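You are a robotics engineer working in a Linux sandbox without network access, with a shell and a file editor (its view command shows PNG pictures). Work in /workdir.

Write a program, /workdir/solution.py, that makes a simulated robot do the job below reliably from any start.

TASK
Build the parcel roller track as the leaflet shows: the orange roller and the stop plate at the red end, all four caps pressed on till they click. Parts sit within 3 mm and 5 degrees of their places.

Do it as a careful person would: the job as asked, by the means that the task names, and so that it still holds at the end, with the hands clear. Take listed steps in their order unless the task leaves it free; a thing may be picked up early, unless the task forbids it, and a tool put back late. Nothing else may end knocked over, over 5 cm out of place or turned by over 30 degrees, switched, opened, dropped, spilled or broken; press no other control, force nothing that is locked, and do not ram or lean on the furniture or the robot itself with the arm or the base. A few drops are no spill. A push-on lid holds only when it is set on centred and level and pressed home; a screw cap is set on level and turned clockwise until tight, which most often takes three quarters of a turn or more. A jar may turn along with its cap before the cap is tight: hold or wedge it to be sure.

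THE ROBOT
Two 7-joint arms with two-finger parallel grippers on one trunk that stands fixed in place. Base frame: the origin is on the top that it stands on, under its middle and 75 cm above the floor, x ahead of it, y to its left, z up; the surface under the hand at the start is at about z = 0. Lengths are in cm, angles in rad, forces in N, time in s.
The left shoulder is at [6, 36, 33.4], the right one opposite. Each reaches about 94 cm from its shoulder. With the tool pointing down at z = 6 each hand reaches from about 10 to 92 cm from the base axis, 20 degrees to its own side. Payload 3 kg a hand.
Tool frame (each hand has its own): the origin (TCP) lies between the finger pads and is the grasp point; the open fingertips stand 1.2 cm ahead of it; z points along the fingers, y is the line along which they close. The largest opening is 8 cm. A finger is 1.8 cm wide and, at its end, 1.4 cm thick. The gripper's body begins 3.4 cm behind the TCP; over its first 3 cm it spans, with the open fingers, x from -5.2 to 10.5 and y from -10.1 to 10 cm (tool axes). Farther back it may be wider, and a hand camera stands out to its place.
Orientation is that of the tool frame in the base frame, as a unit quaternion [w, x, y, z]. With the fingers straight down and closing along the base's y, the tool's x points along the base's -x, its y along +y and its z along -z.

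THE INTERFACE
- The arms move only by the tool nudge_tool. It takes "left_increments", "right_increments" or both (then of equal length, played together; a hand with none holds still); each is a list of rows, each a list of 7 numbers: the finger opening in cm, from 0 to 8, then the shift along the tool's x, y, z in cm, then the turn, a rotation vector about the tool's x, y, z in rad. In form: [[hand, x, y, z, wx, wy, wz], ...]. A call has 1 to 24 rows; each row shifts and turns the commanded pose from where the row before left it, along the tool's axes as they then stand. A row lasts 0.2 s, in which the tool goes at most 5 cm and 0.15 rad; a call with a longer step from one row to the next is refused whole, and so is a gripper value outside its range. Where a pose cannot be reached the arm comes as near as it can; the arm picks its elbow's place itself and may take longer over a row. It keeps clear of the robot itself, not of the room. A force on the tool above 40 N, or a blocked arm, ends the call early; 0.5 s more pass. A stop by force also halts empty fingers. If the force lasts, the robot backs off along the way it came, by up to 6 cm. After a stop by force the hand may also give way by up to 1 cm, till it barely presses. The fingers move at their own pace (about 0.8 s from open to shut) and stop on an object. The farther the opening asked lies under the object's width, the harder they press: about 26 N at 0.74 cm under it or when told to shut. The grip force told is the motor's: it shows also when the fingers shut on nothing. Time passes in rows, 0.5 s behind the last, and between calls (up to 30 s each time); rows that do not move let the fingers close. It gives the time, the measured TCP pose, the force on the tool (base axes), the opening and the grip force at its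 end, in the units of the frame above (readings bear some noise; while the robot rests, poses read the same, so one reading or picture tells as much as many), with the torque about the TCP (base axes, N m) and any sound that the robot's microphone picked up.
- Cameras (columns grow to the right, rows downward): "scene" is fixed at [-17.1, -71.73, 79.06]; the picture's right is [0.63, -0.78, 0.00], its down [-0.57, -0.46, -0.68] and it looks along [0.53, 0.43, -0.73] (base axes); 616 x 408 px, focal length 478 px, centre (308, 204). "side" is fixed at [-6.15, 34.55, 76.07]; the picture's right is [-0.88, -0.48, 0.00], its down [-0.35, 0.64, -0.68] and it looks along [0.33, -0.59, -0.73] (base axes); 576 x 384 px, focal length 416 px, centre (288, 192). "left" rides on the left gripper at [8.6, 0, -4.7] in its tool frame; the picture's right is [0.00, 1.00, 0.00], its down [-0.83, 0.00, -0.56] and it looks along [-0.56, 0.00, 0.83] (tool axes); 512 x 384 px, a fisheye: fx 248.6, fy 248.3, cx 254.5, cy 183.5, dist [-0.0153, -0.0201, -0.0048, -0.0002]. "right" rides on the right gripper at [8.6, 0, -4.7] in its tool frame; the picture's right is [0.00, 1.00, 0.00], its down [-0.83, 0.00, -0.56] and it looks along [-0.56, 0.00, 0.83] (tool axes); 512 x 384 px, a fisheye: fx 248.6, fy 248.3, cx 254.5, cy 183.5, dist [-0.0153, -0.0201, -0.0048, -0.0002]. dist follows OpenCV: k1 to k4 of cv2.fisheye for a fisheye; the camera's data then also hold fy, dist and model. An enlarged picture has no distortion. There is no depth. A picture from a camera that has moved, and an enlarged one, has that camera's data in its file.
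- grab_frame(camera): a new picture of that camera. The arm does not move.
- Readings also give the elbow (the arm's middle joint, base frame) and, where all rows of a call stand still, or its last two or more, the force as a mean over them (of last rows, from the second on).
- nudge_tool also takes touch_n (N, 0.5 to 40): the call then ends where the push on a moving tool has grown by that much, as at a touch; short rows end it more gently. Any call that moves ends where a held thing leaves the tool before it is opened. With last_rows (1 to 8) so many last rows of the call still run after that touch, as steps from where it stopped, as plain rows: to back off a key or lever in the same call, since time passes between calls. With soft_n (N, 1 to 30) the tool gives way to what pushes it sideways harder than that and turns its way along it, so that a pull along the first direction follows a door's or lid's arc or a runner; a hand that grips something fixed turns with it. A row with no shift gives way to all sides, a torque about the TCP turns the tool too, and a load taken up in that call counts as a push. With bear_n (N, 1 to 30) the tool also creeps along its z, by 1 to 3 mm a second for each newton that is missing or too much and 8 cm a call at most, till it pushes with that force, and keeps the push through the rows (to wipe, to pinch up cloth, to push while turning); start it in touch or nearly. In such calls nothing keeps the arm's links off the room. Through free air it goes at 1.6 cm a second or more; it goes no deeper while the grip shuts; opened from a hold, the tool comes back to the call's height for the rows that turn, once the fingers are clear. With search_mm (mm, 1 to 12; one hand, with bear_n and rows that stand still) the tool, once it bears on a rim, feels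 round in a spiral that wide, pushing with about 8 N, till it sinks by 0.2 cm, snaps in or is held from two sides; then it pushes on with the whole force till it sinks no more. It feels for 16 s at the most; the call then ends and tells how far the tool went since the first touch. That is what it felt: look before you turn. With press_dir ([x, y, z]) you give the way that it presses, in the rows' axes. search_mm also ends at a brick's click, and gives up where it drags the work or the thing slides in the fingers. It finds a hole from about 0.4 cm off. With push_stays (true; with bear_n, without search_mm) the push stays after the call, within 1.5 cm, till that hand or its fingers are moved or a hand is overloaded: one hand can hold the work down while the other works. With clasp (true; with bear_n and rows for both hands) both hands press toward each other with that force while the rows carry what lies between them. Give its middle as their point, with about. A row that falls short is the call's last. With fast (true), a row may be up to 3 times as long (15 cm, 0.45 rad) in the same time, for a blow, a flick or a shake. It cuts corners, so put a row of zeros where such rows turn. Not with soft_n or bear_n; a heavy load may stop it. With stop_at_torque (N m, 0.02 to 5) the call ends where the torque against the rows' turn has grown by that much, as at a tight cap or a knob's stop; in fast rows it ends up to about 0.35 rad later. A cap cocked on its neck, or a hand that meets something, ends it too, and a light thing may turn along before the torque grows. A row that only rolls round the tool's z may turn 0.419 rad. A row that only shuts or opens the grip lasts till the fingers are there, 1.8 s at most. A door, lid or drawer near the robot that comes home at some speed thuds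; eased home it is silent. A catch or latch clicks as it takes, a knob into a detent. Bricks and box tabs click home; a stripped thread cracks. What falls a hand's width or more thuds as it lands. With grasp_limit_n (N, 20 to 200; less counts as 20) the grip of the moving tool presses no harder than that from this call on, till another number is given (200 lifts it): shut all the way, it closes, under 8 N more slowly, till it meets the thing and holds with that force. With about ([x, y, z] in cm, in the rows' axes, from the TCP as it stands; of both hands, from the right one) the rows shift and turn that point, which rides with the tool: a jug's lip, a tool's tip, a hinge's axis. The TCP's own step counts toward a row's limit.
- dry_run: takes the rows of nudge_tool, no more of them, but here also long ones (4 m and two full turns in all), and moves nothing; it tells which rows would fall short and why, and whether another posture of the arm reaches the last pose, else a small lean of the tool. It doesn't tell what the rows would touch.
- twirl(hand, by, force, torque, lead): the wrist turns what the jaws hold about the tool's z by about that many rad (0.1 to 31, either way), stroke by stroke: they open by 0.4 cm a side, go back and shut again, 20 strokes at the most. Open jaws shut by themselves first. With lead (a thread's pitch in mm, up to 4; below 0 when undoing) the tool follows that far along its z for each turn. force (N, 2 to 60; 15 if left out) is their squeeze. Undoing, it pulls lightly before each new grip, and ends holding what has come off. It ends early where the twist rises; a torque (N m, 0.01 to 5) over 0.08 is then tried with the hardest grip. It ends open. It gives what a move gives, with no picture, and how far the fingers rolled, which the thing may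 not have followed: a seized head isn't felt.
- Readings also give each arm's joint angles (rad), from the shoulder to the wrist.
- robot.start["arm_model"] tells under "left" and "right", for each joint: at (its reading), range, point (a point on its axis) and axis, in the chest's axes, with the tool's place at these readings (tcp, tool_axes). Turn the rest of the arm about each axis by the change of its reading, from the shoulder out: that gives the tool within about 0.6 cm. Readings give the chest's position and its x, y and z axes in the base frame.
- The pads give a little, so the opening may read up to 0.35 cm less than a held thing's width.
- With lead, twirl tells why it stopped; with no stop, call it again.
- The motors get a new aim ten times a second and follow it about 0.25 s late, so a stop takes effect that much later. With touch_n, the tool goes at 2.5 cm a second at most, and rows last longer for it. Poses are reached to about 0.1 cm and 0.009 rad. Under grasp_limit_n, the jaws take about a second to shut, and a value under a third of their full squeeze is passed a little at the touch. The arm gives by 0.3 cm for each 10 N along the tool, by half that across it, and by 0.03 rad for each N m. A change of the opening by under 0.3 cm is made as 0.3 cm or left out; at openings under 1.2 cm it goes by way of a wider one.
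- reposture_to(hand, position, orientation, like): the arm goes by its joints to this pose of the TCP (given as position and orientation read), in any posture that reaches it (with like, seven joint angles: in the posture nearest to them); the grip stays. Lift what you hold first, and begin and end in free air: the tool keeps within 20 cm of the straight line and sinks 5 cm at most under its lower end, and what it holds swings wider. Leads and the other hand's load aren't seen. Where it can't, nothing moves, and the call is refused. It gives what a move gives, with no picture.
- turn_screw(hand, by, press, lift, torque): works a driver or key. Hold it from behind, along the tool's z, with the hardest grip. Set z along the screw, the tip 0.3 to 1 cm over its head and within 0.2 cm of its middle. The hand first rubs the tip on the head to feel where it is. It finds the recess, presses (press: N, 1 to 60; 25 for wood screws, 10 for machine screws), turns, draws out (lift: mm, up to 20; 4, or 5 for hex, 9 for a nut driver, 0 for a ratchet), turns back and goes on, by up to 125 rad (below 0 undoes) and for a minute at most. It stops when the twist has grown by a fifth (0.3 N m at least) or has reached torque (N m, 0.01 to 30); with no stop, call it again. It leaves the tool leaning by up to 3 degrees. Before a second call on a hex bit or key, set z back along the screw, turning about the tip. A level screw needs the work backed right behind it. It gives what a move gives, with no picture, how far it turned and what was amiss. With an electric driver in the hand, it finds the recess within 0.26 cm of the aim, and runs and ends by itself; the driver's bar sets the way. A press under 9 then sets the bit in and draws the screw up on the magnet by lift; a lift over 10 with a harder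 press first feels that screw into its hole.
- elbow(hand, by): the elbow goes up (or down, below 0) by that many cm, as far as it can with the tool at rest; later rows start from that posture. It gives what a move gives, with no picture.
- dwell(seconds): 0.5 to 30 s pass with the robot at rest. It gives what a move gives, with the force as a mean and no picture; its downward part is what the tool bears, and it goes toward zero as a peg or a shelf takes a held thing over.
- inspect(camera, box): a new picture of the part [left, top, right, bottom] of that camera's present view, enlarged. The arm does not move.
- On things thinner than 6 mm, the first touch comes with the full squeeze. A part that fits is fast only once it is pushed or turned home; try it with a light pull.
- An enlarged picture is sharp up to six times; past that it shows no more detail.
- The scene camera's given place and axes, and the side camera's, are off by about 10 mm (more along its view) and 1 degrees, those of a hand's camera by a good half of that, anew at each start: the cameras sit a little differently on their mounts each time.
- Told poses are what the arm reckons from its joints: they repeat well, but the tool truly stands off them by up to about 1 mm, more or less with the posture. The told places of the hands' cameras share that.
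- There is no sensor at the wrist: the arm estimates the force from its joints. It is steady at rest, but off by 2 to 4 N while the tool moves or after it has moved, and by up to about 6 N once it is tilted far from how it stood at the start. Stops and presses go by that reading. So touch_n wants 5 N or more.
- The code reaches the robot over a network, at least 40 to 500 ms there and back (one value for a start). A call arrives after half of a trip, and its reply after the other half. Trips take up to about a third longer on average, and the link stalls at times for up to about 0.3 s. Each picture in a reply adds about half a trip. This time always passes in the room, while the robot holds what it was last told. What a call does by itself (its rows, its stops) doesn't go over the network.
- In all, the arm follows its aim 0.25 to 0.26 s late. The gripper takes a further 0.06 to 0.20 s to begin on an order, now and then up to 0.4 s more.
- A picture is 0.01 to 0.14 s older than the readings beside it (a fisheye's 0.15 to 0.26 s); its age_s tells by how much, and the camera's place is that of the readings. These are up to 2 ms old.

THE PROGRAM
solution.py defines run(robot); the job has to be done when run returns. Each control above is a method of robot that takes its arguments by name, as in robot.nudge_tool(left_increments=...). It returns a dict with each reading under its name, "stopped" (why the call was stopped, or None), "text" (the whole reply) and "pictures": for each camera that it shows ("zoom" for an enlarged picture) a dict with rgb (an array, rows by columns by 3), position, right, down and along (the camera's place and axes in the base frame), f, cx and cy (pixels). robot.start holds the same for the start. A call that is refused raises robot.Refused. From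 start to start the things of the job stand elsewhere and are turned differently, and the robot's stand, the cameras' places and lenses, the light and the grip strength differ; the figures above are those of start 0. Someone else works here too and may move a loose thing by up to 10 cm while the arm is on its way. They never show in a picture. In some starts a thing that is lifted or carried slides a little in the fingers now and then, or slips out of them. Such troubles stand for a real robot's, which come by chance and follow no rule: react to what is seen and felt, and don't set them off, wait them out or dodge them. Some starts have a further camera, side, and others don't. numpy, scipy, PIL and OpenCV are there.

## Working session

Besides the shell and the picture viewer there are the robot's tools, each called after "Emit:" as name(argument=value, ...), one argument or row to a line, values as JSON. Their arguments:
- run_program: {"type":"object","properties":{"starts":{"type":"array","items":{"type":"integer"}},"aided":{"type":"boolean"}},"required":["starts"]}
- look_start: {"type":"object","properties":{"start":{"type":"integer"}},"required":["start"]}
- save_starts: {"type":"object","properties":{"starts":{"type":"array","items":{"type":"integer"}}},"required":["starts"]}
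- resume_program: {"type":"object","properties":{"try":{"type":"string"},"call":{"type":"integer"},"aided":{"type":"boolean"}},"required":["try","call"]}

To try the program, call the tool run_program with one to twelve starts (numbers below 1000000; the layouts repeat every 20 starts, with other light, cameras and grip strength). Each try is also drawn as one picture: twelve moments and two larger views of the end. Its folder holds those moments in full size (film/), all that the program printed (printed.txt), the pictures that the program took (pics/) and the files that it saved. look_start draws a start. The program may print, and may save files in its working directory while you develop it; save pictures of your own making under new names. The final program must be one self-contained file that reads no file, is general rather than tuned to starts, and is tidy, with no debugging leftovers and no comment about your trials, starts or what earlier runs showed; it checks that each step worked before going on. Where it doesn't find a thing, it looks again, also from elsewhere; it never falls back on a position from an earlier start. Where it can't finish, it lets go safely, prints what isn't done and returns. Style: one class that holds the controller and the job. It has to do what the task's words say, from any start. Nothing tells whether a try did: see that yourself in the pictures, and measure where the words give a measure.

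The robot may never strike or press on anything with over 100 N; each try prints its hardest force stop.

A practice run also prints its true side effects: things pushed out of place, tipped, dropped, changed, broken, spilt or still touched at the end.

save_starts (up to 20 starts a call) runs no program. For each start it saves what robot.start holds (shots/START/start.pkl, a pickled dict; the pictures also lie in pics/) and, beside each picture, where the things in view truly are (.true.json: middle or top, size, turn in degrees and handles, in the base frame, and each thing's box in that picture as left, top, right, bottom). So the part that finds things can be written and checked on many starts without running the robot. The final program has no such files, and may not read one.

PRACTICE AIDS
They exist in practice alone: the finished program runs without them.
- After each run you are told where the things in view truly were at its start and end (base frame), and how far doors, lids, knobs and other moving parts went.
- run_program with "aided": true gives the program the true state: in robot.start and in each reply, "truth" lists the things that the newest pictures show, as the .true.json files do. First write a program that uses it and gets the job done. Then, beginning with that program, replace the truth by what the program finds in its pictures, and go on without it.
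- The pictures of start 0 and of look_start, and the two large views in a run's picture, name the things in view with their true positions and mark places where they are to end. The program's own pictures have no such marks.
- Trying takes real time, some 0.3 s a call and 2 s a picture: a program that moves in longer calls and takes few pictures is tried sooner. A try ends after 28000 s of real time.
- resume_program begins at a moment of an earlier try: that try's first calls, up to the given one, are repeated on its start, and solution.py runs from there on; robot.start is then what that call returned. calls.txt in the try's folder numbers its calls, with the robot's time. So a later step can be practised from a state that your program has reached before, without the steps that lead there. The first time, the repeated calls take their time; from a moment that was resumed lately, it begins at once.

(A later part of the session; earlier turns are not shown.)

```bash
cd /workdir && sed -n 1,520p src/d_job.py
```

```text
# -------------------------------------------------------------------------------- the job

WIDE = (96, 0, 416, 320)            # parts of a hand camera's view to enlarge
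AHEAD = (96, 0, 416, 160)
SURVEY_POSES = [hand_pose((36, y, 26), 0, 34) for y in (-24, 4, -52)]
OUTER_POSES = [hand_pose((x, y, 30), yaw, 34) for x, y, yaw in
               ((46, 18, 0), (26, 12, 60), (22, -12, 70), (26, -66, -45), (46, -68, 0))]
# Yaw, pitch and roll of the hand, and the camera's place measured from the bed's middle.
CALIBRATION_VIEWS = {
    "right": [(0, 34, 0, (3.4, 0, 25.6)), (0, 45, 18, (3.4, -3, 22.6)),
              (30, 20, -20, (0.4, 9, 26.6)), (95, 34, 0, (2.4, 2, 25.6)),
              (100, 58, 0, (0.4, 10, 22.6)), (70, 30, 22, (8.4, 0, 24.6))],
    "left": [(-90, 6, 0, (2, 13, 25)), (-70, 12, -20, (5, 13, 25)), (-35, 22, -22, (2, 10, 25)),
             (30, 25, -20, (-2, 6, 25)), (0, 45, -18, (4, 5, 23)), (0, 34, 0, (3, 0, 25))]}
MEETINGS = [shift(*place) @ turn("z", yaw) @ turn("x", roll)     # of a part between the hands
            for place in ((32, 0, 22), (36, 0, 28)) for yaw in (0, 30, -30, 180, 150, 210)
            for roll in range(0, 360, 15)]
WALL_AT = 64.0
BOARD_TOP = 0.6
JAW_ROOMS = 1.1, 0.5                # openings beyond a part's width when taking it
LET_GO = 0.5                        # and the least when letting go of it
HANDOVER_ROOM = 1.8
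REST = np.zeros(6)                  # a step that does not move


def cheapest(options, count=None):
    return sorted(options, key=lambda option: option.cost)[:count]


def points_down(hand):
    return hand[2, 2] < -0.4 and abs(hand[2, 1]) < 0.5


def awkwardness(arm, hand):
    """A cost for a hand's pose at a handover, where it should reach in from its own side."""
    _, inward, upward = hand[:3, 2] * (1, arm.mirror, 1)
    return strain(arm, hand) + 6 * max(0.0, 0.6 - inward) + 6 * max(0.0, upward + 0.2)


class TrackBuilder:
    """Moves the robot, keeps track of where everything is, and does the leaflet's steps."""

    def __init__(self, robot):
        self.robot, self.reading = robot, robot.start
        self.arms = self.right, self.left = self.make_arm("right", 1), self.make_arm("left", -1)
        self.arm = self.right           # the one that is at work
        self.sounds, self.at_rest = [], True
        self.bed = self.leaflet = None
        self.frame = None               # the bed's pose as the working hand last saw it
        self.parts, self.stands, self.steps, self.spots = [], [], [], []
        self.snags = []                 # poses at which a hand has met something unseen
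        self.in_doubt = False           # whether things may have moved since the last survey
        columns = [post(arm.shoulder[0] - 1, arm.shoulder[1], [(0, 7.5), (40, 7.5)], sides=12)
                   for arm in self.arms]
        self.room = [thing(make_shape([solid], spacing=3), np.eye(4)) for solid in (
            *columns, post(0, 0, [(0, 5.5), (40, 5.5)], sides=12),
            box((WALL_AT, WALL_AT + 20), (-100, 100), (0, 80)))]

    def make_arm(self, side, mirror):
        start = self.robot.start
        arm = Record(
            side=side, mirror=mirror, jaws=8.0, white=None,
            shoulder=np.add(start["chest position"], start["arm_model"][side]["point"][1]),
            park=hand_pose((28, -66 * mirror, 36), -45 * mirror, 15),
            offset=np.eye(4),           # makes the poses of both arms agree
            mount=np.eye(4),            # how the camera sits off its told place
            aside=0.0,                  # how far the fingers stand off the tool, along its y
            held=None, planned=None,    # the part in the fingers and the grip chosen for it
            grip=None)                  # the part's pose in the tool frame
        arm.fisheye = make_view(start["pictures"][side], arm, self.pose_of(arm), 8.0)
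        arm.camera = inverse(self.pose_of(arm)) @ arm.fisheye.told
        return arm

    # ---- the arms

    def pose_of(self, arm):
        pose = shift(*self.reading[arm.side + "_position"])
        quaternion = np.roll(self.reading[arm.side + "_orientation"], -1)
        pose[:3, :3] = Rotation.from_quat(quaternion).as_matrix()
        return arm.offset @ pose

    @property
    def hand(self):
        return self.pose_of(self.arm)

    @property
    def opening(self):
        return self.reading[self.arm.side + "_opening"]

    @property
    def held(self):
        return self.arm.held

    def other(self, arm):
        return self.left if arm is self.right else self.right

    def take_reading(self, reply):
        self.reading = reply
        for line in reply["text"].splitlines():
            if line.startswith("heard"):
                self.sounds += re.findall("snap|click|pop", line)
        for arm in self.arms:
            if arm.held is not None:
                arm.held.pose = self.pose_of(arm) @ arm.grip

    def nudge(self, steps, **options):
        """Plays the steps; tells whether all of them ran."""
        self.at_rest = False
        for first in range(0, len(steps), 24):
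            self.take_reading(self.robot.nudge_tool(**rows(self.arm, steps[first:first + 24]), **options))
            if "left the tool" in (self.reading["stopped"] or ""):
                raise RuntimeError("the part slipped in the fingers")
            if self.reading["stopped"] or "out of reach" in self.reading["text"]:
                return False
        return True

    def move(self, *legs, **options):
        """Goes along straight legs, each a pose and a pace in cm per row, and comes to rest."""
        poses = [self.hand]
        for goal, pace in legs:
            start = poses[-1]
            distance, angle = gap(start, goal)
            count = int(np.ceil(max(distance / pace, angle / min(0.13, 0.05 * pace), 1)))
            poses += [blend(start, goal, k / count) for k in range(1, count + 1)]
        return self.nudge(steps_along(poses) + [REST], **options)

    def set_jaws(self, opening):
        self.arm.jaws = min(8.0, max(0.0, opening))
        self.nudge([REST])

    def in_reach(self, poses, other_poses=()):
        """Whether the working hand can go through its poses, and then the other through its own."""
        steps = steps_along([self.hand, *poses])
        trial = rows(self.arm, steps + [REST] * len(other_poses))
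        if len(other_poses):
            other = self.other(self.arm)
            trial.update(rows(other, [REST] * len(steps) + steps_along([self.pose_of(other), *other_poses])))
        try:
            return "every row is in reach" in self.robot.dry_run(**trial)["text"]
        except self.robot.Refused:
            return False

    def obstacles(self, without=None, floor=BOARD_TOP):
        level = floor - BOARD_TOP - BED_THICKNESS
        ground = [thing(GROUND, self.bed.pose @ shift(z=level))] if self.bed is not None else []
        return self.visible_things(without) + ground + self.room

    def routes(self, arm, start, goal, load=None, grip=None, avoid=()):
        """Ways from one pose to another over the top of the track, the best first."""
        def movers(hand):
            carried = [thing(load.shape, hand @ grip)] if load is not None else []
            return whole_hand(hand, arm.jaws if load is None else 2.0) + carried

        def aloft(hand):
            return raised(hand, max(0.0, BOARD_TOP + 8.8 - min(map(lowest, movers(hand)))))

        obstacles = self.obstacles(load) + list(avoid)
        first, last = aloft(start), aloft(goal)
        found = []
        for out, up in ((0, 0), (4, 0), (8, 0), (-5, 0), (0, 6), (5, 6), (-5, 8)):
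            way = [first]
            for share in (0.25, 0.5, 0.75):
                point = place_of(first) * (1 - share) + place_of(last) * share + (out, 0, up)
                angles = hand_angles(arm, first) * (1 - share) + hand_angles(arm, last) * share
                way.append(aloft(hand_pose(point, *angles)))
            way.append(last)
            checks = [blend(a, b, share) for a, b in zip(way, way[1:]) for share in (0.5, 1)][:-1]
            cost = 0.15 * (abs(out) + up) + max(strain(arm, hand) for hand in checks)
            if found and cost > min(known for known, _ in found) + 1:
                continue
            cost += max(crowding(movers(hand), obstacles, 1.2, 0.3) for hand in checks)
            if cost < BLOCKED:
                found.append((cost, way + [goal]))
        return [way for _, way in sorted(found, key=lambda pair: pair[0])]

    def free_for(self, pose):
        """Whether the empty working hand can go to a pose nearby, with room and at ease."""
        return (strain(self.arm, pose) < 2.5 + strain(self.arm, self.hand) / 2
                and crowding(whole_hand(pose, self.arm.jaws), self.obstacles(self.held)) < BLOCKED
                and self.in_reach([pose]))

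    def raise_elbow(self):
        """An elbow swings aside where the arm folds tightly; this brings it back up."""
        side = self.arm.side
        if abs(self.reading[side + "_joint angles"][2]) > 1.1:
            for away in ((9, 0, 5), (5, 0, 5), (0, 0, 8)):
                if self.free_for(shift(*away) @ self.hand):
                    self.move((shift(*away) @ self.hand, 2.0))
                    break
            self.take_reading(self.robot.elbow(hand=side, by=30))

    def travel(self, goal):
        """Goes to a pose in free air."""
        arm, other = self.arm, self.other(self.arm)
        avoid = whole_hand(self.pose_of(other), self.reading[other.side + "_opening"])
        for _ in range(2):
            for way in self.routes(arm, self.hand, goal, arm.held, arm.grip, avoid)[:3]:
                if self.in_reach(way):
                    pace = 4.0 if arm.held is None else 3.0
                    legs = [(way[0], 2.0)] + [(pose, pace) for pose in way[1:-1]] + [(goal, 2.0)]
                    if not self.move(*legs):
                        raise RuntimeError("the arm was stopped on its way")
                    return
            self.raise_elbow()
        raise RuntimeError("there is no free way")

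    def has_way_to(self, goal):
        if crowding(whole_hand(goal, self.arm.jaws), self.obstacles(self.held)) >= BLOCKED:
            return False
        return any(map(self.in_reach, self.routes(self.arm, self.hand, goal)[:2]))

    def park(self):
        if gap(self.hand, self.arm.park)[0] > 1:
            self.travel(self.arm.park)
        self.raise_elbow()

    def use(self, arm):
        """Puts an arm to work, once the other has gone aside."""
        self.arm = self.other(arm)
        self.park()
        self.arm = arm

    # ---- the eyes

    def look(self, window=None):
        if not self.at_rest:
            self.take_reading(self.robot.dwell(seconds=0.5))
            self.at_rest = True
        side = self.arm.side
        if window is None:
            picture = self.robot.grab_frame(camera=side)["pictures"][side]
        else:
            picture = self.robot.inspect(camera=side, box=list(window))["pictures"]["zoom"]
        view = make_view(picture, self.arm, self.hand, self.opening)
        self.arm.white = view.white
        return view

    def close_up(self, points):
        """An enlarged picture of the given points."""
        fisheye, camera = self.arm.fisheye, self.hand @ self.arm.camera @ self.arm.mount
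        pixels = project(fisheye, points, camera)
        local = apply(inverse(camera), points)
        beyond = max(0.0, (-local[:, 1] / local[:, 2]).max() - 0.8)     # over the upper border
        low, high = pixels.min(axis=0) - 14, pixels.max(axis=0) + 14
        middle, half = (low + high) / 2, np.maximum((high - low) / 2, 42)
        half[0] = min(160, max(half[0], 170 * beyond))
        size = np.array(fisheye.rgb.shape[1::-1])
        low = np.clip(middle - half, 0, size - 8)
        high = np.clip(np.minimum(middle + half, high + 20), low + 8, size)
        return self.look(map(int, [*low, *high]))

    def viewpoint(self, camera, yaw, pitch=34, roll=0):
        """The pose of the hand that puts its camera at a place."""
        return hand_pose(camera, yaw, pitch, roll) @ shift(*-place_of(self.arm.camera))

    def visible_things(self, *without):
        known = [self.bed, self.leaflet, *self.stands, *self.parts]
        return [item for item in known if item is not None and not among(item, without)]

    def find_bed(self):
        """The rough pose of the bed, with its red end."""
        for pose in SURVEY_POSES + OUTER_POSES:
            self.travel(pose)
            view = self.look()
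            guesses = [place @ flip @ shift(z=BED_THICKNESS / 2) for flip in END_FOR_END
                       for place in block_places([view], BED.colour, BED.block, BOARD_TOP, [], 2)]
            fits = [fit([view], [thing(BED.shape, guess)], [], (0.8, 0.8, 0.5, 0.015, 0.015, 0.04))
                    for guess in guesses]
            fits = [found for found in fits if found.support > 0.7]
            if fits:
                rough = max(fits, key=lambda found: found.merit).pose
                return shift(*rough[:2, 3], BOARD_TOP + BED_THICKNESS) @ turn("z", heading(rough))
        raise RuntimeError("the bed was not found")

    def calibrate_on(self, bed):
        """Calibrates the working hand's camera; returns the bed's exact pose and the views."""
        arm, views = self.arm, []
        goals = [self.viewpoint(place_of(bed) + camera, *angles)
                 for *angles, camera in CALIBRATION_VIEWS[arm.side]]
        self.travel(goals[0])
        for goal in goals:
            if self.in_reach([goal]) and self.move((goal, 4.0)):
                views.append(self.look((96, 24, 416, 344)))
        for spread in ((1, 1, 0.6, 0.015, 0.015, 0.03), (0.1, 0.1, 0.1, 0.003, 0.003, 0.003)):
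            fits = [(view, fit([view], [thing(BED.shape, bed)], [], spread)) for view in views]
            fits = [(view, found.matches) for view, found in fits if found.support > 0.6]
            if len(fits) < 4:
                raise RuntimeError("a hand camera could not be calibrated")
            arm.mount, bed = calibrate(*zip(*fits), bed)
            for view in views:
                view.pose = view.told @ arm.mount
        return bed, views

    def set_up(self):
        """Finds the bed, calibrates both hands on it, and finds the parts."""
        self.move((raised(self.hand, 5), 4.0), (self.right.park, 4.0))
        self.arm = self.left
        self.move((hand_pose((42, 20, 36)), 4.0), (self.left.park, 4.0))
        self.use(self.right)
        bed, views = self.calibrate_on(self.find_bed())
        self.bed = thing(BED.shape, bed)
        self.steps = steps_of_leaflet(np.sign(apply(inverse(bed), self.right.shoulder)[1]))
        views += self.look_over(SURVEY_POSES)
        self.find_leaflet(views)
        for part_kind in KINDS:
            self.find_waiting(views, part_kind)
        self.stands = [thing(part.kind.stand, part.pose) for part in self.parts if part.kind.stand]
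        self.mark_out_spots()
        self.in_doubt = any(map(self.missing, KINDS))
        self.use(self.left)
        self.left.offset = shift(*(place_of(bed) - place_of(self.calibrate_on(bed)[0])))

    @property
    def board_level(self):
        return self.bed.pose[2, 3] - BED_THICKNESS

    def built(self):
        return [step.part for step in self.steps if step.part is not None]

    def loose(self, part_kind):
        return [part for part in self.parts if part.kind is part_kind and not among(part, self.built())]

    def missing(self, part_kind):
        return sum(step.kind is part_kind for step in self.steps) - \
            sum(part.kind is part_kind for part in self.parts)

    def forget(self, part):
        """Has a part looked for anew before the next step."""
        self.parts = [other for other in self.parts if other is not part]
        self.in_doubt = True

    def has_room(self, part):
        """Whether a part can be where it seems to be."""
        return lowest(part) > -0.45 and \
            all(clearance(part, other, 0) > -0.45 for other in self.visible_things())

    def look_over(self, poses):
        views = []
        for pose in sorted(poses, key=lambda pose: pose[1, 3], reverse=self.hand[1, 3] > -24):
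            self.travel(pose)
            views.append(self.look())
        return views

    def find_leaflet(self, views):
        for place in block_places(views, LEAFLET.colour, LEAFLET.block, 0.0, [self.bed], 2):
            foot = place @ turn("z", 180 * (place[:2, 1] @ place[:2, 3] < 0)) @ shift(y=-2.5)
            found = fit(best_views(views, place_of(foot), 4), [thing(LEAFLET.shape, foot)],
                        [self.bed], (0.8, 0.8, 0.1, 0.01, 0.01, 0.04))
            if found.support > 0.7:
                self.leaflet = thing(LEAFLET.shape, found.pose)
                return

    def find_waiting(self, views, part_kind):
        """Adds the parts of one kind that stand upright on the board."""
        others, floor = self.visible_things(), self.board_level + part_kind.lift
        fits = []
        for place in block_places(views, part_kind.colour, part_kind.block, floor, others,
                                  self.missing(part_kind) + 2):
            near = best_views(views, place_of(place), 4)
            found = max((fit(near, [thing(part_kind.shape, place @ way)], others,
                             (0.4, 0.4, 0.04, 0.002, 0.002, 0.04))
                         for way in (END_FOR_END if part_kind is RAMP else SAME)),
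                        key=lambda found: found.support)
            if found.support > 0.6:
                fits.append(found)
        for found in sorted(fits, key=lambda found: -found.support):
            pose = shift(*found.pose[:2, 3], floor + part_kind.block[2] / 2) @ turn("z", heading(found.pose))
            part = thing(part_kind.shape, pose, kind=part_kind, stray=False)
            if self.missing(part_kind) and self.has_room(part):
                self.parts.append(part)

    def look_round(self, item):
        """Enlarged views of a thing from three sides."""
        middle, size = place_of(item.pose), item.shape.radius
        self.use(self.left if middle[1] > 8 else self.right)
        self.arm.jaws = 8.0
        outline = apply(item.pose, item.shape.bounds.corners)
        outline += 2.0 * np.sign(outline - middle)
        views = []
        for x, y in ((7, 0), (-2, 7), (-2, -7)):
            goals = [self.viewpoint(apply(shift(*middle[:2], 20 + size / 3) @ turn("z", yaw), (x, y, 0)), yaw)
                     for yaw in self.arm.mirror * np.array([0, 40, 80, -40, 120])]
            for goal in goals:
                if strain(self.arm, goal) < 2 and self.has_way_to(goal):
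                    self.travel(goal)
                    views.append(self.close_up(outline))
                    break
        return views

    def find_fallen(self, views, part_kind):
        """Looks for a part that may lie anywhere and in any way; tells whether it was found."""
        others, tried = self.visible_things(), []
        for rough in likely_poses(views, part_kind, others):
            x, y, _ = middle = place_of(rough.pose)
            if len(tried) == 3 or any(np.linalg.norm(middle - place) < 3 for place in tried):
                continue
            tried.append(middle)
            near = self.look_round(thing(part_kind.shape, rough.pose))
            reach = part_kind.shape.radius + 4
            guesses = [guess.pose for guess in likely_poses(
                near, part_kind, others, (x - reach, x + reach, y - reach, y + reach))]
            guesses += [self.bed.pose @ step.seat for step in self.steps if step.kind is part_kind
                        and step.part is None and gap(self.bed.pose @ step.seat, rough.pose)[0] < 3]
            for found in fit_freely(near, part_kind, guesses, others):
                part = thing(part_kind.shape, levelled(part_kind, found.pose), kind=part_kind, stray=True)
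                if found.support > 0.65 and self.has_room(part):
                    self.parts.append(part)
                    return True
        return False

    def survey(self):
        """Looks over the board, checks every part's place, and searches for those not there."""
        self.use(self.right)
        views = self.look_over(SURVEY_POSES)
        self.locate_track(best_views(views, place_of(self.bed.pose), 1), [])
        for part in self.parts:
            found = fit(best_views(views, place_of(part.pose), 2), [part], self.visible_things(part),
                        (0.12, 0.12, 0.1, 0.004, 0.004, 0.008))
            gone = found.merit < 0 if among(part, self.built()) else found.support < 0.7
            if gone or misfit(part.kind, found.pose, part.pose).max() > 0.5:
                self.forget(part)
        for step in self.steps:
            if not among(step.part, self.parts):
                step.part = None
        for more in ([], OUTER_POSES):
            if any(map(self.missing, KINDS)):
                self.use(self.right)
                views += self.look_over([pose for pose in more if self.has_way_to(pose)])
            for part_kind in KINDS:
                while self.missing(part_kind) and self.find_fallen(views, part_kind):
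                    pass
        self.in_doubt = False

    def locate_track(self, views, guides):
        """Checks where the track is; returns the bed's pose as the bed and the guides show it."""
        track = [self.bed, *self.built()]
        others = self.visible_things(*track)
        still, moved = (fit(views[:1], track, others, (size, size, 0.02, 3e-4, 3e-4, size / 20))
                        for size in (0.08, 0.6))
        if max(still.support, moved.support) < 0.5:
            raise RuntimeError("the track is not where it was")
        found = moved if moved.support > still.support + 0.05 else still
        if misfit(BED, found.pose, self.bed.pose).max() > 0.2:
            for item in track:
                item.pose = found.move @ item.pose
        body = [self.bed, *guides]
        found = fit(views, body, self.visible_things(*body), (0.07, 0.07, 0.02, 3e-4, 3e-4, 0.003))
        return found.pose if found.support > 0.5 else self.bed.pose

    def locate_held(self):
        """Measures how the held part lies in the fingers; returns the views that it took."""
        arm, part = self.arm, self.held
        views = [self.look(AHEAD if part.kind in LONG else WIDE)]
        self.check_grip(arm.planned)
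        others = self.visible_things(part)
        nominal = inverse(arm.planned.hold)
        pads = self.hand @ shift(z=PAD_MIDDLE) @ turn("y", -arm.planned.pitch)
        starts, lean = [part.pose], 0.001   # the pads line up with all but the ramp
        if part.kind is RAMP:
            starts, lean = [part.pose, self.hand @ inverse(arm.planned.take)], 0.08
        elif part.kind is PLATE:            # seen edge on, it may hide the tab that tells its pitch
            starts += [pads @ turn("y", angle) @ inverse(pads) @ self.hand @ nominal
                       for angle in (0, 5, -5, 11, -11)]
        spread = np.array([0.25, 0.06, 0.25, lean, 0.05, 0.006])
        rough = [fit(views, [thing(part.shape, start)], others, spread * wide, pads)
                 for wide, start in product((0.5, 1, 3), starts)]
        found = clear_best(rough)
        if found.support < 0.6:
            raise RuntimeError("the part is not seen in the fingers")
        seen = apply(found.pose, found.matches.points)
        ahead = project(views[0], seen)[:, 1]
        ends = [ahead < ahead.min() + 60, ahead > ahead.max() - 60]
        views += [self.close_up(seen[end]) for end in ([slice(None)] if part.kind is CAP else ends)]
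        fine = clear_best([fit(views, [thing(part.shape, start.pose)], others,
                               (0.1, 0.04, 0.1, lean / 5, 0.02, 0.004), pads)
                           for start in [found] + rough[:2 * len(starts)] * (part.kind is PLATE)])
        change = step_of(inverse(self.hand @ nominal) @ (fine if fine.support > 0.55 else found).pose)
        change[3:] *= part.kind.turns_that_show
        arm.grip = nominal @ motion(change)
        part.pose = self.hand @ arm.grip
        return views

    def fingers_at(self, hand):
        """Where the fingers truly are: they are centred on what they hold."""
        return hand @ shift(y=apply(self.arm.grip @ self.arm.planned.hold, (0, 0, PAD_MIDDLE))[1])

    # ---- choosing an arm and a grip

    def ways_to_take(self, arm, parts, grip):
        ways = []
        for part in parts:
            obstacles = self.obstacles(floor=0.0 if lowest(part) < BOARD_TOP / 2 else BOARD_TOP)
            for twin in part.kind.twins:
                hand = part.pose @ twin @ grip.take
                if not points_down(hand):
                    continue
                cost = grip.cost + strain(arm, hand) + 3 * abs(hand[2, 1])
                cost += 4 * sum(np.less(gap(hand, snag), (1.5, 0.5)).all() for snag in self.snags)
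                for room in JAW_ROOMS if strain(arm, hand) < 8 else ():
                    crowded = crowding(whole_hand(hand, grip.span + room), obstacles)
                    if crowded < BLOCKED:
                        ways.append(Record(cost=cost + crowded, arm=arm, grip=grip, hand=hand,
                                           part=part, twin=twin, opening=grip.span + room))
                        break
                    cost += 1
        return cheapest(ways, 3)

    def ways_to_put(self, arm, parts, goals, grip):
        part_kind, ways = parts[0].kind, []
        obstacles = self.obstacles(parts[0] if len(parts) == 1 else None)
        for goal, twin in product(goals, part_kind.twins):
            hand = goal @ twin @ grip.hold
            if not points_down(hand):
                continue
            cost = strain(arm, hand) + strain(arm, raised(hand, part_kind.entry)) + 3 * abs(hand[2, 1])
            heights = {0, part_kind.drop * self.on_track(goal)}
            for height in sorted(heights) if cost < 12 else ():
                crowded = crowding(whole_hand(raised(hand, height), grip.width + LET_GO), obstacles)
```

```bash
cd /workdir && sed -n 521,1030p src/d_job.py
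```

```text
                if crowded < BLOCKED:
                    ways.append(Record(cost=cost + crowded, arm=arm, grip=grip,
                                       hand=raised(hand, height), pose=goal @ twin))
                    break
                cost += 2
        return cheapest(ways, 4)

    def plans(self, parts, goals, grips):
        """Ways to take one of the parts and put it at one of the goals, the best first."""
        found = []
        for arm, grip in product(self.arms, grips):
            takes = self.ways_to_take(arm, parts, grip)
            for take, put in product(takes, self.ways_to_put(arm, parts, goals, grip) if takes else ()):
                cost = take.cost + put.cost + 0.3 * gap(take.hand, put.hand)[1] + (arm is not self.arm)
                found.append(Record(cost=cost, take=take, put=put, meeting=None))
        return cheapest(found)

    def way_through(self, part, take, above, goal, grip):
        """The poses through which the working hand takes a part and carries it to a goal."""
        there = self.routes(self.arm, self.hand, above)
        on = self.routes(self.arm, take, goal, part, inverse(grip.hold))
        return [*there[0], take, *on[0]] if there and on else None

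    def workable_plan(self, parts, goals, grips):
        """The best plan for which an arm has a free way."""
        refused = []
        for plan in self.plans(parts, goals, grips):
            take, put = plan.take, plan.put
            if len(refused) > 16:
                break
            if any(way.arm is other.arm and np.less(gap(way.hand, other.hand), (0.4, 0.04)).all()
                   for way in (take, put) for other in refused):
                continue
            self.use(take.arm)
            over = raised(put.hand, take.part.kind.entry + 1.3)
            way = self.way_through(take.part, take.hand, raised(take.hand, 6), over, take.grip)
            if way and self.in_reach([*way, put.hand]):
                return plan
            refused.append(put if way and self.in_reach(way[:7]) else take)
        return None

    def mark_out_spots(self):
        """Notes the stretch of board that the long parts lie on as room for setting parts down."""
        places = np.array([place_of(part.pose) for part in self.parts if part.kind in LONG])
        if len(places):
            x, low, high = np.median(places[:, 0]), places[:, 1].min(), places[:, 1].max()
            ys = sorted(np.arange(low, high + 1, 1.3), key=lambda y: abs(y - low - 5))
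            self.spots = [shift(x + ahead, y, self.board_level) for ahead in (0, 4, -4) for y in ys]

    def spots_for(self, part, tilts=(0,)):
        """Lists of poses, one for each free spot, in which a part may be set down."""
        others = self.visible_things(part)
        angles = (0, 180) if part.kind in LONG else (0, 180, 90, 270)
        ways = [turn("z", angle) @ turn("y", tilt)
                for angle in angles[::2 - (part.kind is RAMP)] for tilt in tilts]
        for spot in self.spots:
            poses = [raised(spot @ way, 0.4 * (way[2, 2] < 1) - lowest(thing(part.shape, way))) for way in ways]
            poses = [pose for pose in poses if crowding([thing(part.shape, pose)], others, 2.2, 2.0) < BLOCKED]
            if poses:
                yield poses

    def leads_on(self, part, pose, goal):
        """Whether a part could go straight to its goal if it stood at the given pose."""
        present, part.pose = part.pose, pose
        plans = self.plans([part], [goal], part.kind.grips)
        part.pose = present
        return bool(plans)

    def plan_regrip(self, part, goal):
        """A plan that sets a part down where it can be taken as its seat needs it.

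        A fallen cap is turned as far as the hand can, and let go where it tips over further.
        """
        grips = part.kind.grips + part.kind.spare_grips
        if part.kind is PLATE or not any(self.ways_to_take(arm, [part], grip)
                                         for arm, grip in product(self.arms, grips)):
            return None
        tilts = (0,)
        if part.kind is CAP:
            tilts = (0, 20, -20, 34, -34) if part.pose[2, 2] > -0.5 else (90, -90, 112, -112)
        for poses in islice(self.spots_for(part, tilts), 8):
            if part.kind is not CAP and self.plans([part], poses, grips):
                poses = [pose for pose in poses if self.leads_on(part, pose, goal)]
            plan = self.workable_plan([part], poses, grips) if poses else None
            if plan is not None:
                return plan
        return None

    def handovers(self, part, goals):
        """Ways for one hand to take a part and for the other to take it over, the best first."""
        found = []
        for giver in self.arms:
            taker = self.other(giver)
            takes = [way for grip in part.kind.spare_grips for way in self.ways_to_take(giver, [part], grip)]
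            puts = [way for grip in part.kind.grips if np.allclose(grip.take, grip.hold)
                    for way in self.ways_to_put(taker, [part], goals, grip)]
            for take, put, twin in product(cheapest(takes, 10), cheapest(puts, 14), part.kind.twins[:2]):
                giving, taking = take.grip.hold, twin @ put.grip.hold
                cost = take.cost + put.cost + put.grip.cost + max(crowding(
                    whole_hand(giving @ shift(z=-first), take.grip.width + HANDOVER_ROOM),
                    whole_hand(taking @ shift(z=-second), put.grip.width + HANDOVER_ROOM), 1.5, 0.6)
                    for first, second in ((0, 0), (3, 0), (0, 3)))
                if cost < BLOCKED:
                    found.append(Record(cost=cost, take=take, put=put, taking=taking))
        plans = []
        for pair in cheapest(found, 30):
            meetings = [Record(**{**vars(pair), "meeting": pose, "cost": pair.cost
                                  + awkwardness(pair.take.arm, pose @ pair.take.grip.hold)
                                  + awkwardness(pair.put.arm, pose @ pair.taking)}) for pose in MEETINGS]
            plans += cheapest(meetings, 3)
        return cheapest(plans, 40)

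    def plan_handover(self, part, goals):
        """The best handover for which both arms have a free way."""
        for plan in self.handovers(part, goals):
            take, put, taking = plan.take, plan.put, plan.meeting @ plan.taking
            self.use(take.arm)
            self.use(put.arm)
            second = self.way_through(part, taking, taking @ shift(z=-6),
                                      raised(put.hand, part.kind.entry + 1.3), put.grip)
            if not second or not self.in_reach([*second, put.hand]):
                continue
            self.use(take.arm)
            first = self.way_through(part, take.hand, raised(take.hand, 6),
                                     plan.meeting @ take.grip.hold, take.grip)
            if first and self.in_reach(first, second[:7]):
                return plan
        return None

    def plan_for(self, parts, goal):
        """A plan that brings one of the parts to its goal, or at least nearer to it."""
        plan = self.workable_plan(parts, [goal], parts[0].kind.grips)
        for part in parts:
            plan = plan or self.plan_regrip(part, goal)
        for part in parts:
            for goals in [[goal], *islice(self.spots_for(part), 2)]:
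                if plan is None and part.stray and part.kind is not CAP:
                    plan = self.plan_handover(part, goals)
        return plan

    def on_track(self, pose):
        return depth_in(BED.shape.bounds, apply(inverse(self.bed.pose), [place_of(pose)]))[0] < 1

    # ---- handling a part

    def holds(self, grip):
        return grip.width - 0.45 < self.opening < grip.span + 0.3

    def check_grip(self, grip):
        if not self.holds(grip):
            raise RuntimeError("the part is not between the fingers")

    def close_on(self, part, grip):
        self.set_jaws(0)
        self.check_grip(grip)
        arm = self.arm
        arm.held, arm.planned, arm.grip = part, grip, shift(y=arm.aside) @ inverse(grip.hold)

    def pick(self, way):
        """Takes a part after a last look at it; tells whether it still lay as planned for."""
        part = way.part
        self.arm.jaws = way.opening
        self.travel(raised(way.hand, 6))
        view = self.look(AHEAD if part.kind in LONG else WIDE)
        found = fit([view], [part], self.visible_things(part), (0.3, 0.3, 0.04, 0.003, 0.003, 0.02))
        if found.support < 0.6:
            raise RuntimeError("the part is no longer where it was")
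        change = step_of(inverse(part.pose) @ found.pose)
        change[3:] *= part.kind.turns_that_show
        part.pose = part.pose @ motion(change)
        if np.linalg.norm(change[:3]) > 0.6:
            return False
        take = part.pose @ way.twin @ way.grip.take @ shift(y=-self.arm.aside)
        self.move((raised(take, 3.5), 1.5), touch_n=15)
        self.move((raised(take, 1), 0.5), (take, 0.3), touch_n=8)
        if gap(self.hand, take)[0] > 0.35:
            self.snags.append(way.hand)
            raise RuntimeError("the hand met something on its way down")
        part.origin = part.pose
        self.close_on(part, way.grip)
        if not self.move((raised(self.hand, 2.5), 0.6), touch_n=25):
            raise RuntimeError("the part could not be lifted")
        return True

    def hand_over(self, plan):
        """Passes the held part to the other hand."""
        giver, taker, part = self.arm, plan.put.arm, self.held
        self.move((raised(self.hand, 4), 1.0))
        with suppress(RuntimeError):
            self.locate_held()
        self.travel(plan.meeting @ plan.take.grip.hold)
        self.check_grip(giver.planned)
        goal = part.pose @ plan.taking
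        self.arm, taker.jaws = taker, plan.put.grip.width + HANDOVER_ROOM
        self.travel(goal @ shift(z=-6))
        try:
            if not self.move((goal, 0.6), touch_n=12):
                raise RuntimeError("the other hand met the part too early")
            self.close_on(part, plan.put.grip)
            giver.held, self.arm = None, giver
        finally:                        # the hand that does not keep the part backs off
            self.set_jaws(self.opening + HANDOVER_ROOM)
            self.move((self.hand @ shift(z=-6), 1.0))
        self.use(taker)

    def hand_for(self, seat, height):
        """The pose of the hand that holds the part at a height over its seat."""
        return self.frame @ shift(z=height) @ seat @ inverse(self.arm.grip)

    def ends_over(self, seat):
        """How high the two ends of the held part are over their places."""
        ends = np.outer((-1, 1), (self.held.kind.block[0] / 2, 0, 0))
        return apply(inverse(self.frame) @ self.held.pose, ends)[:, 2] - apply(seat, ends)[:, 2]

    def height_over(self, seat):
        return self.ends_over(seat).mean()

    def release_height(self, seat, most):
        """How far over its seat the held part must stay for the fingers to keep clear."""
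        obstacles, opening = self.obstacles(self.held), self.arm.planned.width + LET_GO - 0.1
        for height in np.arange(0, most + 0.05, 0.1):
            if crowding(whole_hand(self.fingers_at(self.hand_for(seat, height)), opening), obstacles) < BLOCKED:
                return height
        raise RuntimeError("the part lies badly in the fingers")

    def align(self, seat, height):
        """Brings the held part exactly over its seat."""
        for _ in range(5):
            if not self.move((self.hand_for(seat, height), 0.6), touch_n=15):
                raise RuntimeError("the part could not be brought over its seat")
            off = misfit(self.held.kind, self.held.pose, self.frame @ shift(z=height) @ seat)
            if max(off[:2]) < 0.07 and off[2] < 0.2:
                return

    def lower(self, seat, *legs, touch=8):
        """Lowers the held part toward its seat; each leg is a height over it and a pace."""
        return self.move(*[(self.hand_for(seat, height), pace) for height, pace in legs], touch_n=touch)

    def thread(self, seat):
        """Slides the aligned rail or bar down its pins; tells whether both pins went in."""
        entry = self.held.kind.entry
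        self.lower(seat, (entry - 1.1, 0.15), touch=12)
        self.locate_held()
        if self.ends_over(seat).max() > entry - 0.6:
            return False
        for touch in (9, 12, 15):
            legs = [(0.6, 0.4)] * int(self.height_over(seat) > 1) + [(-0.1, 0.15)]
            if self.lower(seat, *legs, touch=touch) or self.height_over(seat) < 0.6:
                break
            self.locate_held()
        return True

    def slot_in(self, seat):
        """Lowers the aligned part into its slots; tells whether it got there."""
        entry = self.held.kind.entry
        stop = self.release_height(seat, entry - 0.3)
        self.lower(seat, (max(stop, 0.5), 0.3), (stop or -0.15, 0.15))
        self.locate_held()
        return self.ends_over(seat).max() < min(stop + 0.4, entry - 0.15)

    def bear_down(self, force, **options):
        down = self.hand[:3, :3].T @ -self.frame[:3, 2]
        self.nudge([REST] * 4, bear_n=force, press_dir=list(map(float, down)), **options)

    def clicked(self):
        return bool(self.sounds) and self.sounds[-1] != "pop"

    def put_on_pin(self, seat):
        """Sets the held cap on its pin and presses, if the fingers have room to follow it."""
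        self.sounds.clear()
        stop = self.release_height(seat, 0.7)
        self.lower(seat, (stop, 0.2), touch=6)
        for force in (14, 22):
            if self.clicked() or (stop > 0 and self.height_over(seat) < stop + 0.2):
                break
            self.bear_down(force, search_mm=3)
            if self.height_over(seat) > 0.8:
                return False
        return self.clicked() or self.height_over(seat) < stop + 0.3

    def press_from_above(self, part_kind, goal):
        """Presses on a part in its seat with the shut finger tips; tells how high it stands."""
        self.set_jaws(0)
        slope = self.hand[2, 0]
        tip = np.array([-0.9 * np.sign(slope) * (abs(slope) > 0.1), self.arm.aside, FINGER_TIP])
        top = apply(goal, part_kind.top)
        contact = shift(*(top - apply(self.hand, tip))) @ self.hand
        self.move((raised(contact, 3.5), 1.5))
        self.move((raised(contact, 0.8), 0.3), (raised(contact, -0.6), 0.15), touch_n=7)
        for force in (18, 26, 34) if part_kind is CAP else ():
            if not self.clicked():
                self.bear_down(force)
        height = apply(self.hand, tip)[2] - top[2]
        self.move((raised(self.hand, 2), 0.8), (raised(self.hand, 4), 2.0))
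        return height

    def let_go(self):
        """Opens as far as there is room, and lifts the hand away."""
        fingers, obstacles = self.fingers_at(self.hand), self.obstacles(self.held, floor=-9)
        rooms = [room for room in (1.5, 1.0) if all(
            crowding(gripper(raised(fingers, height), self.opening + room), obstacles, 0.5, 0.3) < BLOCKED
            for height in (0, 2, 4))]
        self.arm.held = None
        self.set_jaws(self.opening + max(rooms, default=LET_GO))
        self.move((raised(self.hand, 2.5), 0.8), (raised(self.hand, 5), 2.0))

    def beside(self, pose, distance):
        """The pose shifted along its fingers' line, first toward the middle of the track."""
        inward = np.sign(pose[:3, 1] @ (place_of(self.bed.pose) - place_of(pose))) or 1.0
        way = np.r_[pose[:2, 1], 0] * inward * distance
        return [shift(*way) @ pose, shift(*-way) @ pose]

    def seated(self, part, goal):
        """Looks from two places whether a part sits in its seat, and feels for it if in doubt."""
        window = AHEAD if part.kind in LONG else WIDE
        views, start = [self.look(window)], self.hand
        for pose in self.beside(raised(start, 2), 7):
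            if self.free_for(pose):
                self.move((pose, 3.0))
                views.append(self.look(window))
                break
        others = self.visible_things(part)
        home, astray = (fit(views, [thing(part.shape, goal)], others, np.repeat(sizes, 3))
                        for sizes in ((0.05, 0.004), (0.5, 0.07)))
        found = astray if astray.merit > home.merit + 0.08 * abs(home.merit) + 3 else home
        if found.support > 0.7 and misfit(part.kind, found.pose, goal).max() < 0.3:
            return True
        self.move((start, 3.0))
        return abs(self.press_from_above(part.kind, goal)) < 0.3

    def lookout(self, over):
        """A pose near the one over a seat from which the held part does not hide the pin."""
        if self.held.kind is CAP:
            return shift(*-1.8 * over[:2, 0] / np.linalg.norm(over[:2, 0])) @ over
        return self.beside(over, 2.2)[0] if self.held.kind in LONG else over

    def place(self, goal):
        """Carries the held part to its seat and leaves it there."""
        part, long = self.held, self.held.kind in LONG
        insert = self.put_on_pin if part.kind is CAP else self.thread if long else self.slot_in
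        guides = [item for item in self.built() if item.kind is RAIL and insert == self.slot_in]
        seat = inverse(self.bed.pose) @ goal
        over = part.kind.entry + 1.3
        # Rails and bars go a little outward, to leave more room between them.
        seat_aimed_at = shift(y=0.06 * np.sign(seat[1, 3]) * long) @ seat
        self.travel(self.lookout(raised(goal @ self.arm.planned.hold, over)))
        lengthwise = 0.0
        for sideways in (0, 0, 0.1, -0.1, 0, 0.2, -0.2):
            views = self.locate_held()
            if part.kind is CAP:
                views.append(self.close_up(apply(self.bed.pose @ seat, [(0, 0, -0.8), (0, 0, 0.4)])))
            self.frame = self.locate_track(views, guides)
            aim = seat_aimed_at @ shift(lengthwise, sideways)
            self.align(aim, part.kind.entry + 0.45)
            if insert(aim):
                break
            rear, front = self.ends_over(aim)
            if guides and abs(front - rear) > 0.2:      # the higher end has caught on a rail
                lengthwise += 0.12 * np.sign(rear - front)
            elif not guides and sideways:
                lengthwise = -lengthwise or 0.12
            self.move((self.hand_for(aim, over), 0.4))
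            if part.kind is CAP:
                self.move((self.lookout(self.hand), 1.0))
        else:
            raise RuntimeError("the part does not go into its seat")
        if part.kind is not RAMP:
            self.arm.aside += 0.4 * ((inverse(self.hand) @ self.fingers_at(self.hand))[1, 3] - self.arm.aside)
        self.let_go()
        part.pose = goal = self.frame @ seat
        if part.kind is CAP and not self.clicked():
            self.press_from_above(CAP, goal)
        if not self.seated(part, goal) or (part.kind is CAP and not self.clicked()):
            raise RuntimeError("the part is not in its seat")

    def press_home(self, part, goal):
        """Presses on a part that has dropped into its seat; tells whether it is home then."""
        grips = [grip for grip in part.kind.grips if np.allclose(grip.take, grip.hold)]
        ways = [way for arm, grip in product(self.arms, cheapest(grips, 12))
                for way in self.ways_to_put(arm, [part], [goal], grip)]
        for way in cheapest(ways, 12):
            above = shift(*(apply(goal, part.kind.top) + 5 * UP - place_of(way.hand))) @ way.hand
            self.use(way.arm)
            if self.has_way_to(above):
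                self.travel(above)
                self.sounds.clear()
                self.frame = self.bed.pose
                return abs(self.press_from_above(part.kind, goal)) < 0.3
        return False

    def set_down(self, pose):
        """Leaves the held part at a pose outside its seat."""
        part, self.frame = self.held, np.eye(4)
        self.travel(self.hand_for(pose, 4))
        with suppress(RuntimeError):
            self.locate_held()
        self.check_grip(self.arm.planned)
        self.align(pose, 2)
        self.lower(pose, (0.5, 0.3), (-0.2, 0.15), touch=6)
        self.let_go()
        part.pose, part.stray = pose, False
        if pose[2, 2] < 0.99:
            self.forget(part)

    def put_away(self):
        """Sets the held part down where it came from or on a free spot, else where it is."""
        part, arm = self.held, self.arm
        self.move((raised(self.hand, 2), 0.6), touch_n=20)
        for poses in [[part.origin], *islice(self.spots_for(part), 3)]:
            for way in self.ways_to_put(arm, [part], poses, arm.planned):
                if self.has_way_to(raised(way.hand, 4)):
                    return self.set_down(way.pose)
        self.move((raised(self.hand, self.board_level - lowest(part)), 0.4), touch_n=7)
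        return self.let_go()

    def recover(self):
        """Empties the hands after a mishap, and lifts the working one clear."""
        self.in_doubt = True
        for arm in self.arms:
            if arm.held is not None:
                self.use(arm)
                self.set_jaws(0)
                if self.holds(arm.planned):
                    with suppress(RuntimeError):
                        self.put_away()
                if arm.held is not None and self.holds(arm.planned):
                    self.move((raised(self.hand, self.board_level - lowest(arm.held)), 0.4), touch_n=7)
                arm.held = None
        if self.arm.jaws == 0:
            self.set_jaws(self.opening + LET_GO)
        self.move((raised(self.hand, 4), 1.0), touch_n=20)

    # ---- the steps

    def attempt(self, step):
        """Works toward a step; returns the part if it is in its seat afterwards."""
        goal = self.bed.pose @ step.seat
        parts = self.loose(step.kind)
        if not parts:
            raise RuntimeError("the part was not found")
        strays = [part for part in parts if part.stray
                  and crowding([part], self.visible_things(part), 0.4, 0.3) >= BLOCKED]
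        for part in strays:
            off = min((misfit(part.kind, part.pose @ twin, goal) for twin in part.kind.twins), key=max)
            if max(off[:2]) < 0.45 and off[2] < 1.2 and part.pose[2, 2] > 0.9:
                if self.press_home(part, goal):
                    return part
        plan = (strays and self.plan_for(strays, goal)) or self.plan_for(parts, goal)
        if plan is None:
            for part in parts:
                self.forget(part)
            raise RuntimeError("there is no way to take the part")
        part = plan.take.part
        try:
            if not self.pick(plan.take):
                return None
            if plan.meeting is not None:
                self.hand_over(plan)
            if gap(plan.put.pose, goal)[0] > 0.1:
                return self.set_down(plan.put.pose)
            self.place(plan.put.pose)
            return part
        except RuntimeError:
            self.forget(part)
            raise

    def do_step(self, step):
        """Tries a step until it is done, or until an earlier one turns out to be undone."""
        for _ in range(12):
            try:
                self.raise_elbow()
                if self.in_doubt or not self.loose(step.kind):
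                    self.survey()
                if self.open_steps()[0] is not step:
                    return
                step.part = self.attempt(step)
                if step.part is not None:
                    step.part.pose = self.bed.pose @ step.seat
                    return
            except RuntimeError as trouble:
                print(f"{step.kind.name}: {trouble}")
                self.recover()
        raise RuntimeError(f"a {step.kind.name} could not be put in its place")

    def open_steps(self):
        return [step for step in self.steps if step.part is None]

    def build(self):
        try:
            self.set_up()
            for _ in range(2 * len(self.steps)):
                self.do_step(self.open_steps()[0])
                if not self.open_steps():
                    self.survey()
                if not self.open_steps():
                    break
        except RuntimeError as trouble:
            print("Stopped:", trouble)
        with suppress(RuntimeError):
            self.park()
        if self.steps and not self.open_steps():
            print("The track is built.")
        else:
            print("Not done:", ", ".join(step.kind.name for step in self.open_steps()) or "all steps")


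def run(robot):
    TrackBuilder(robot).build()
```

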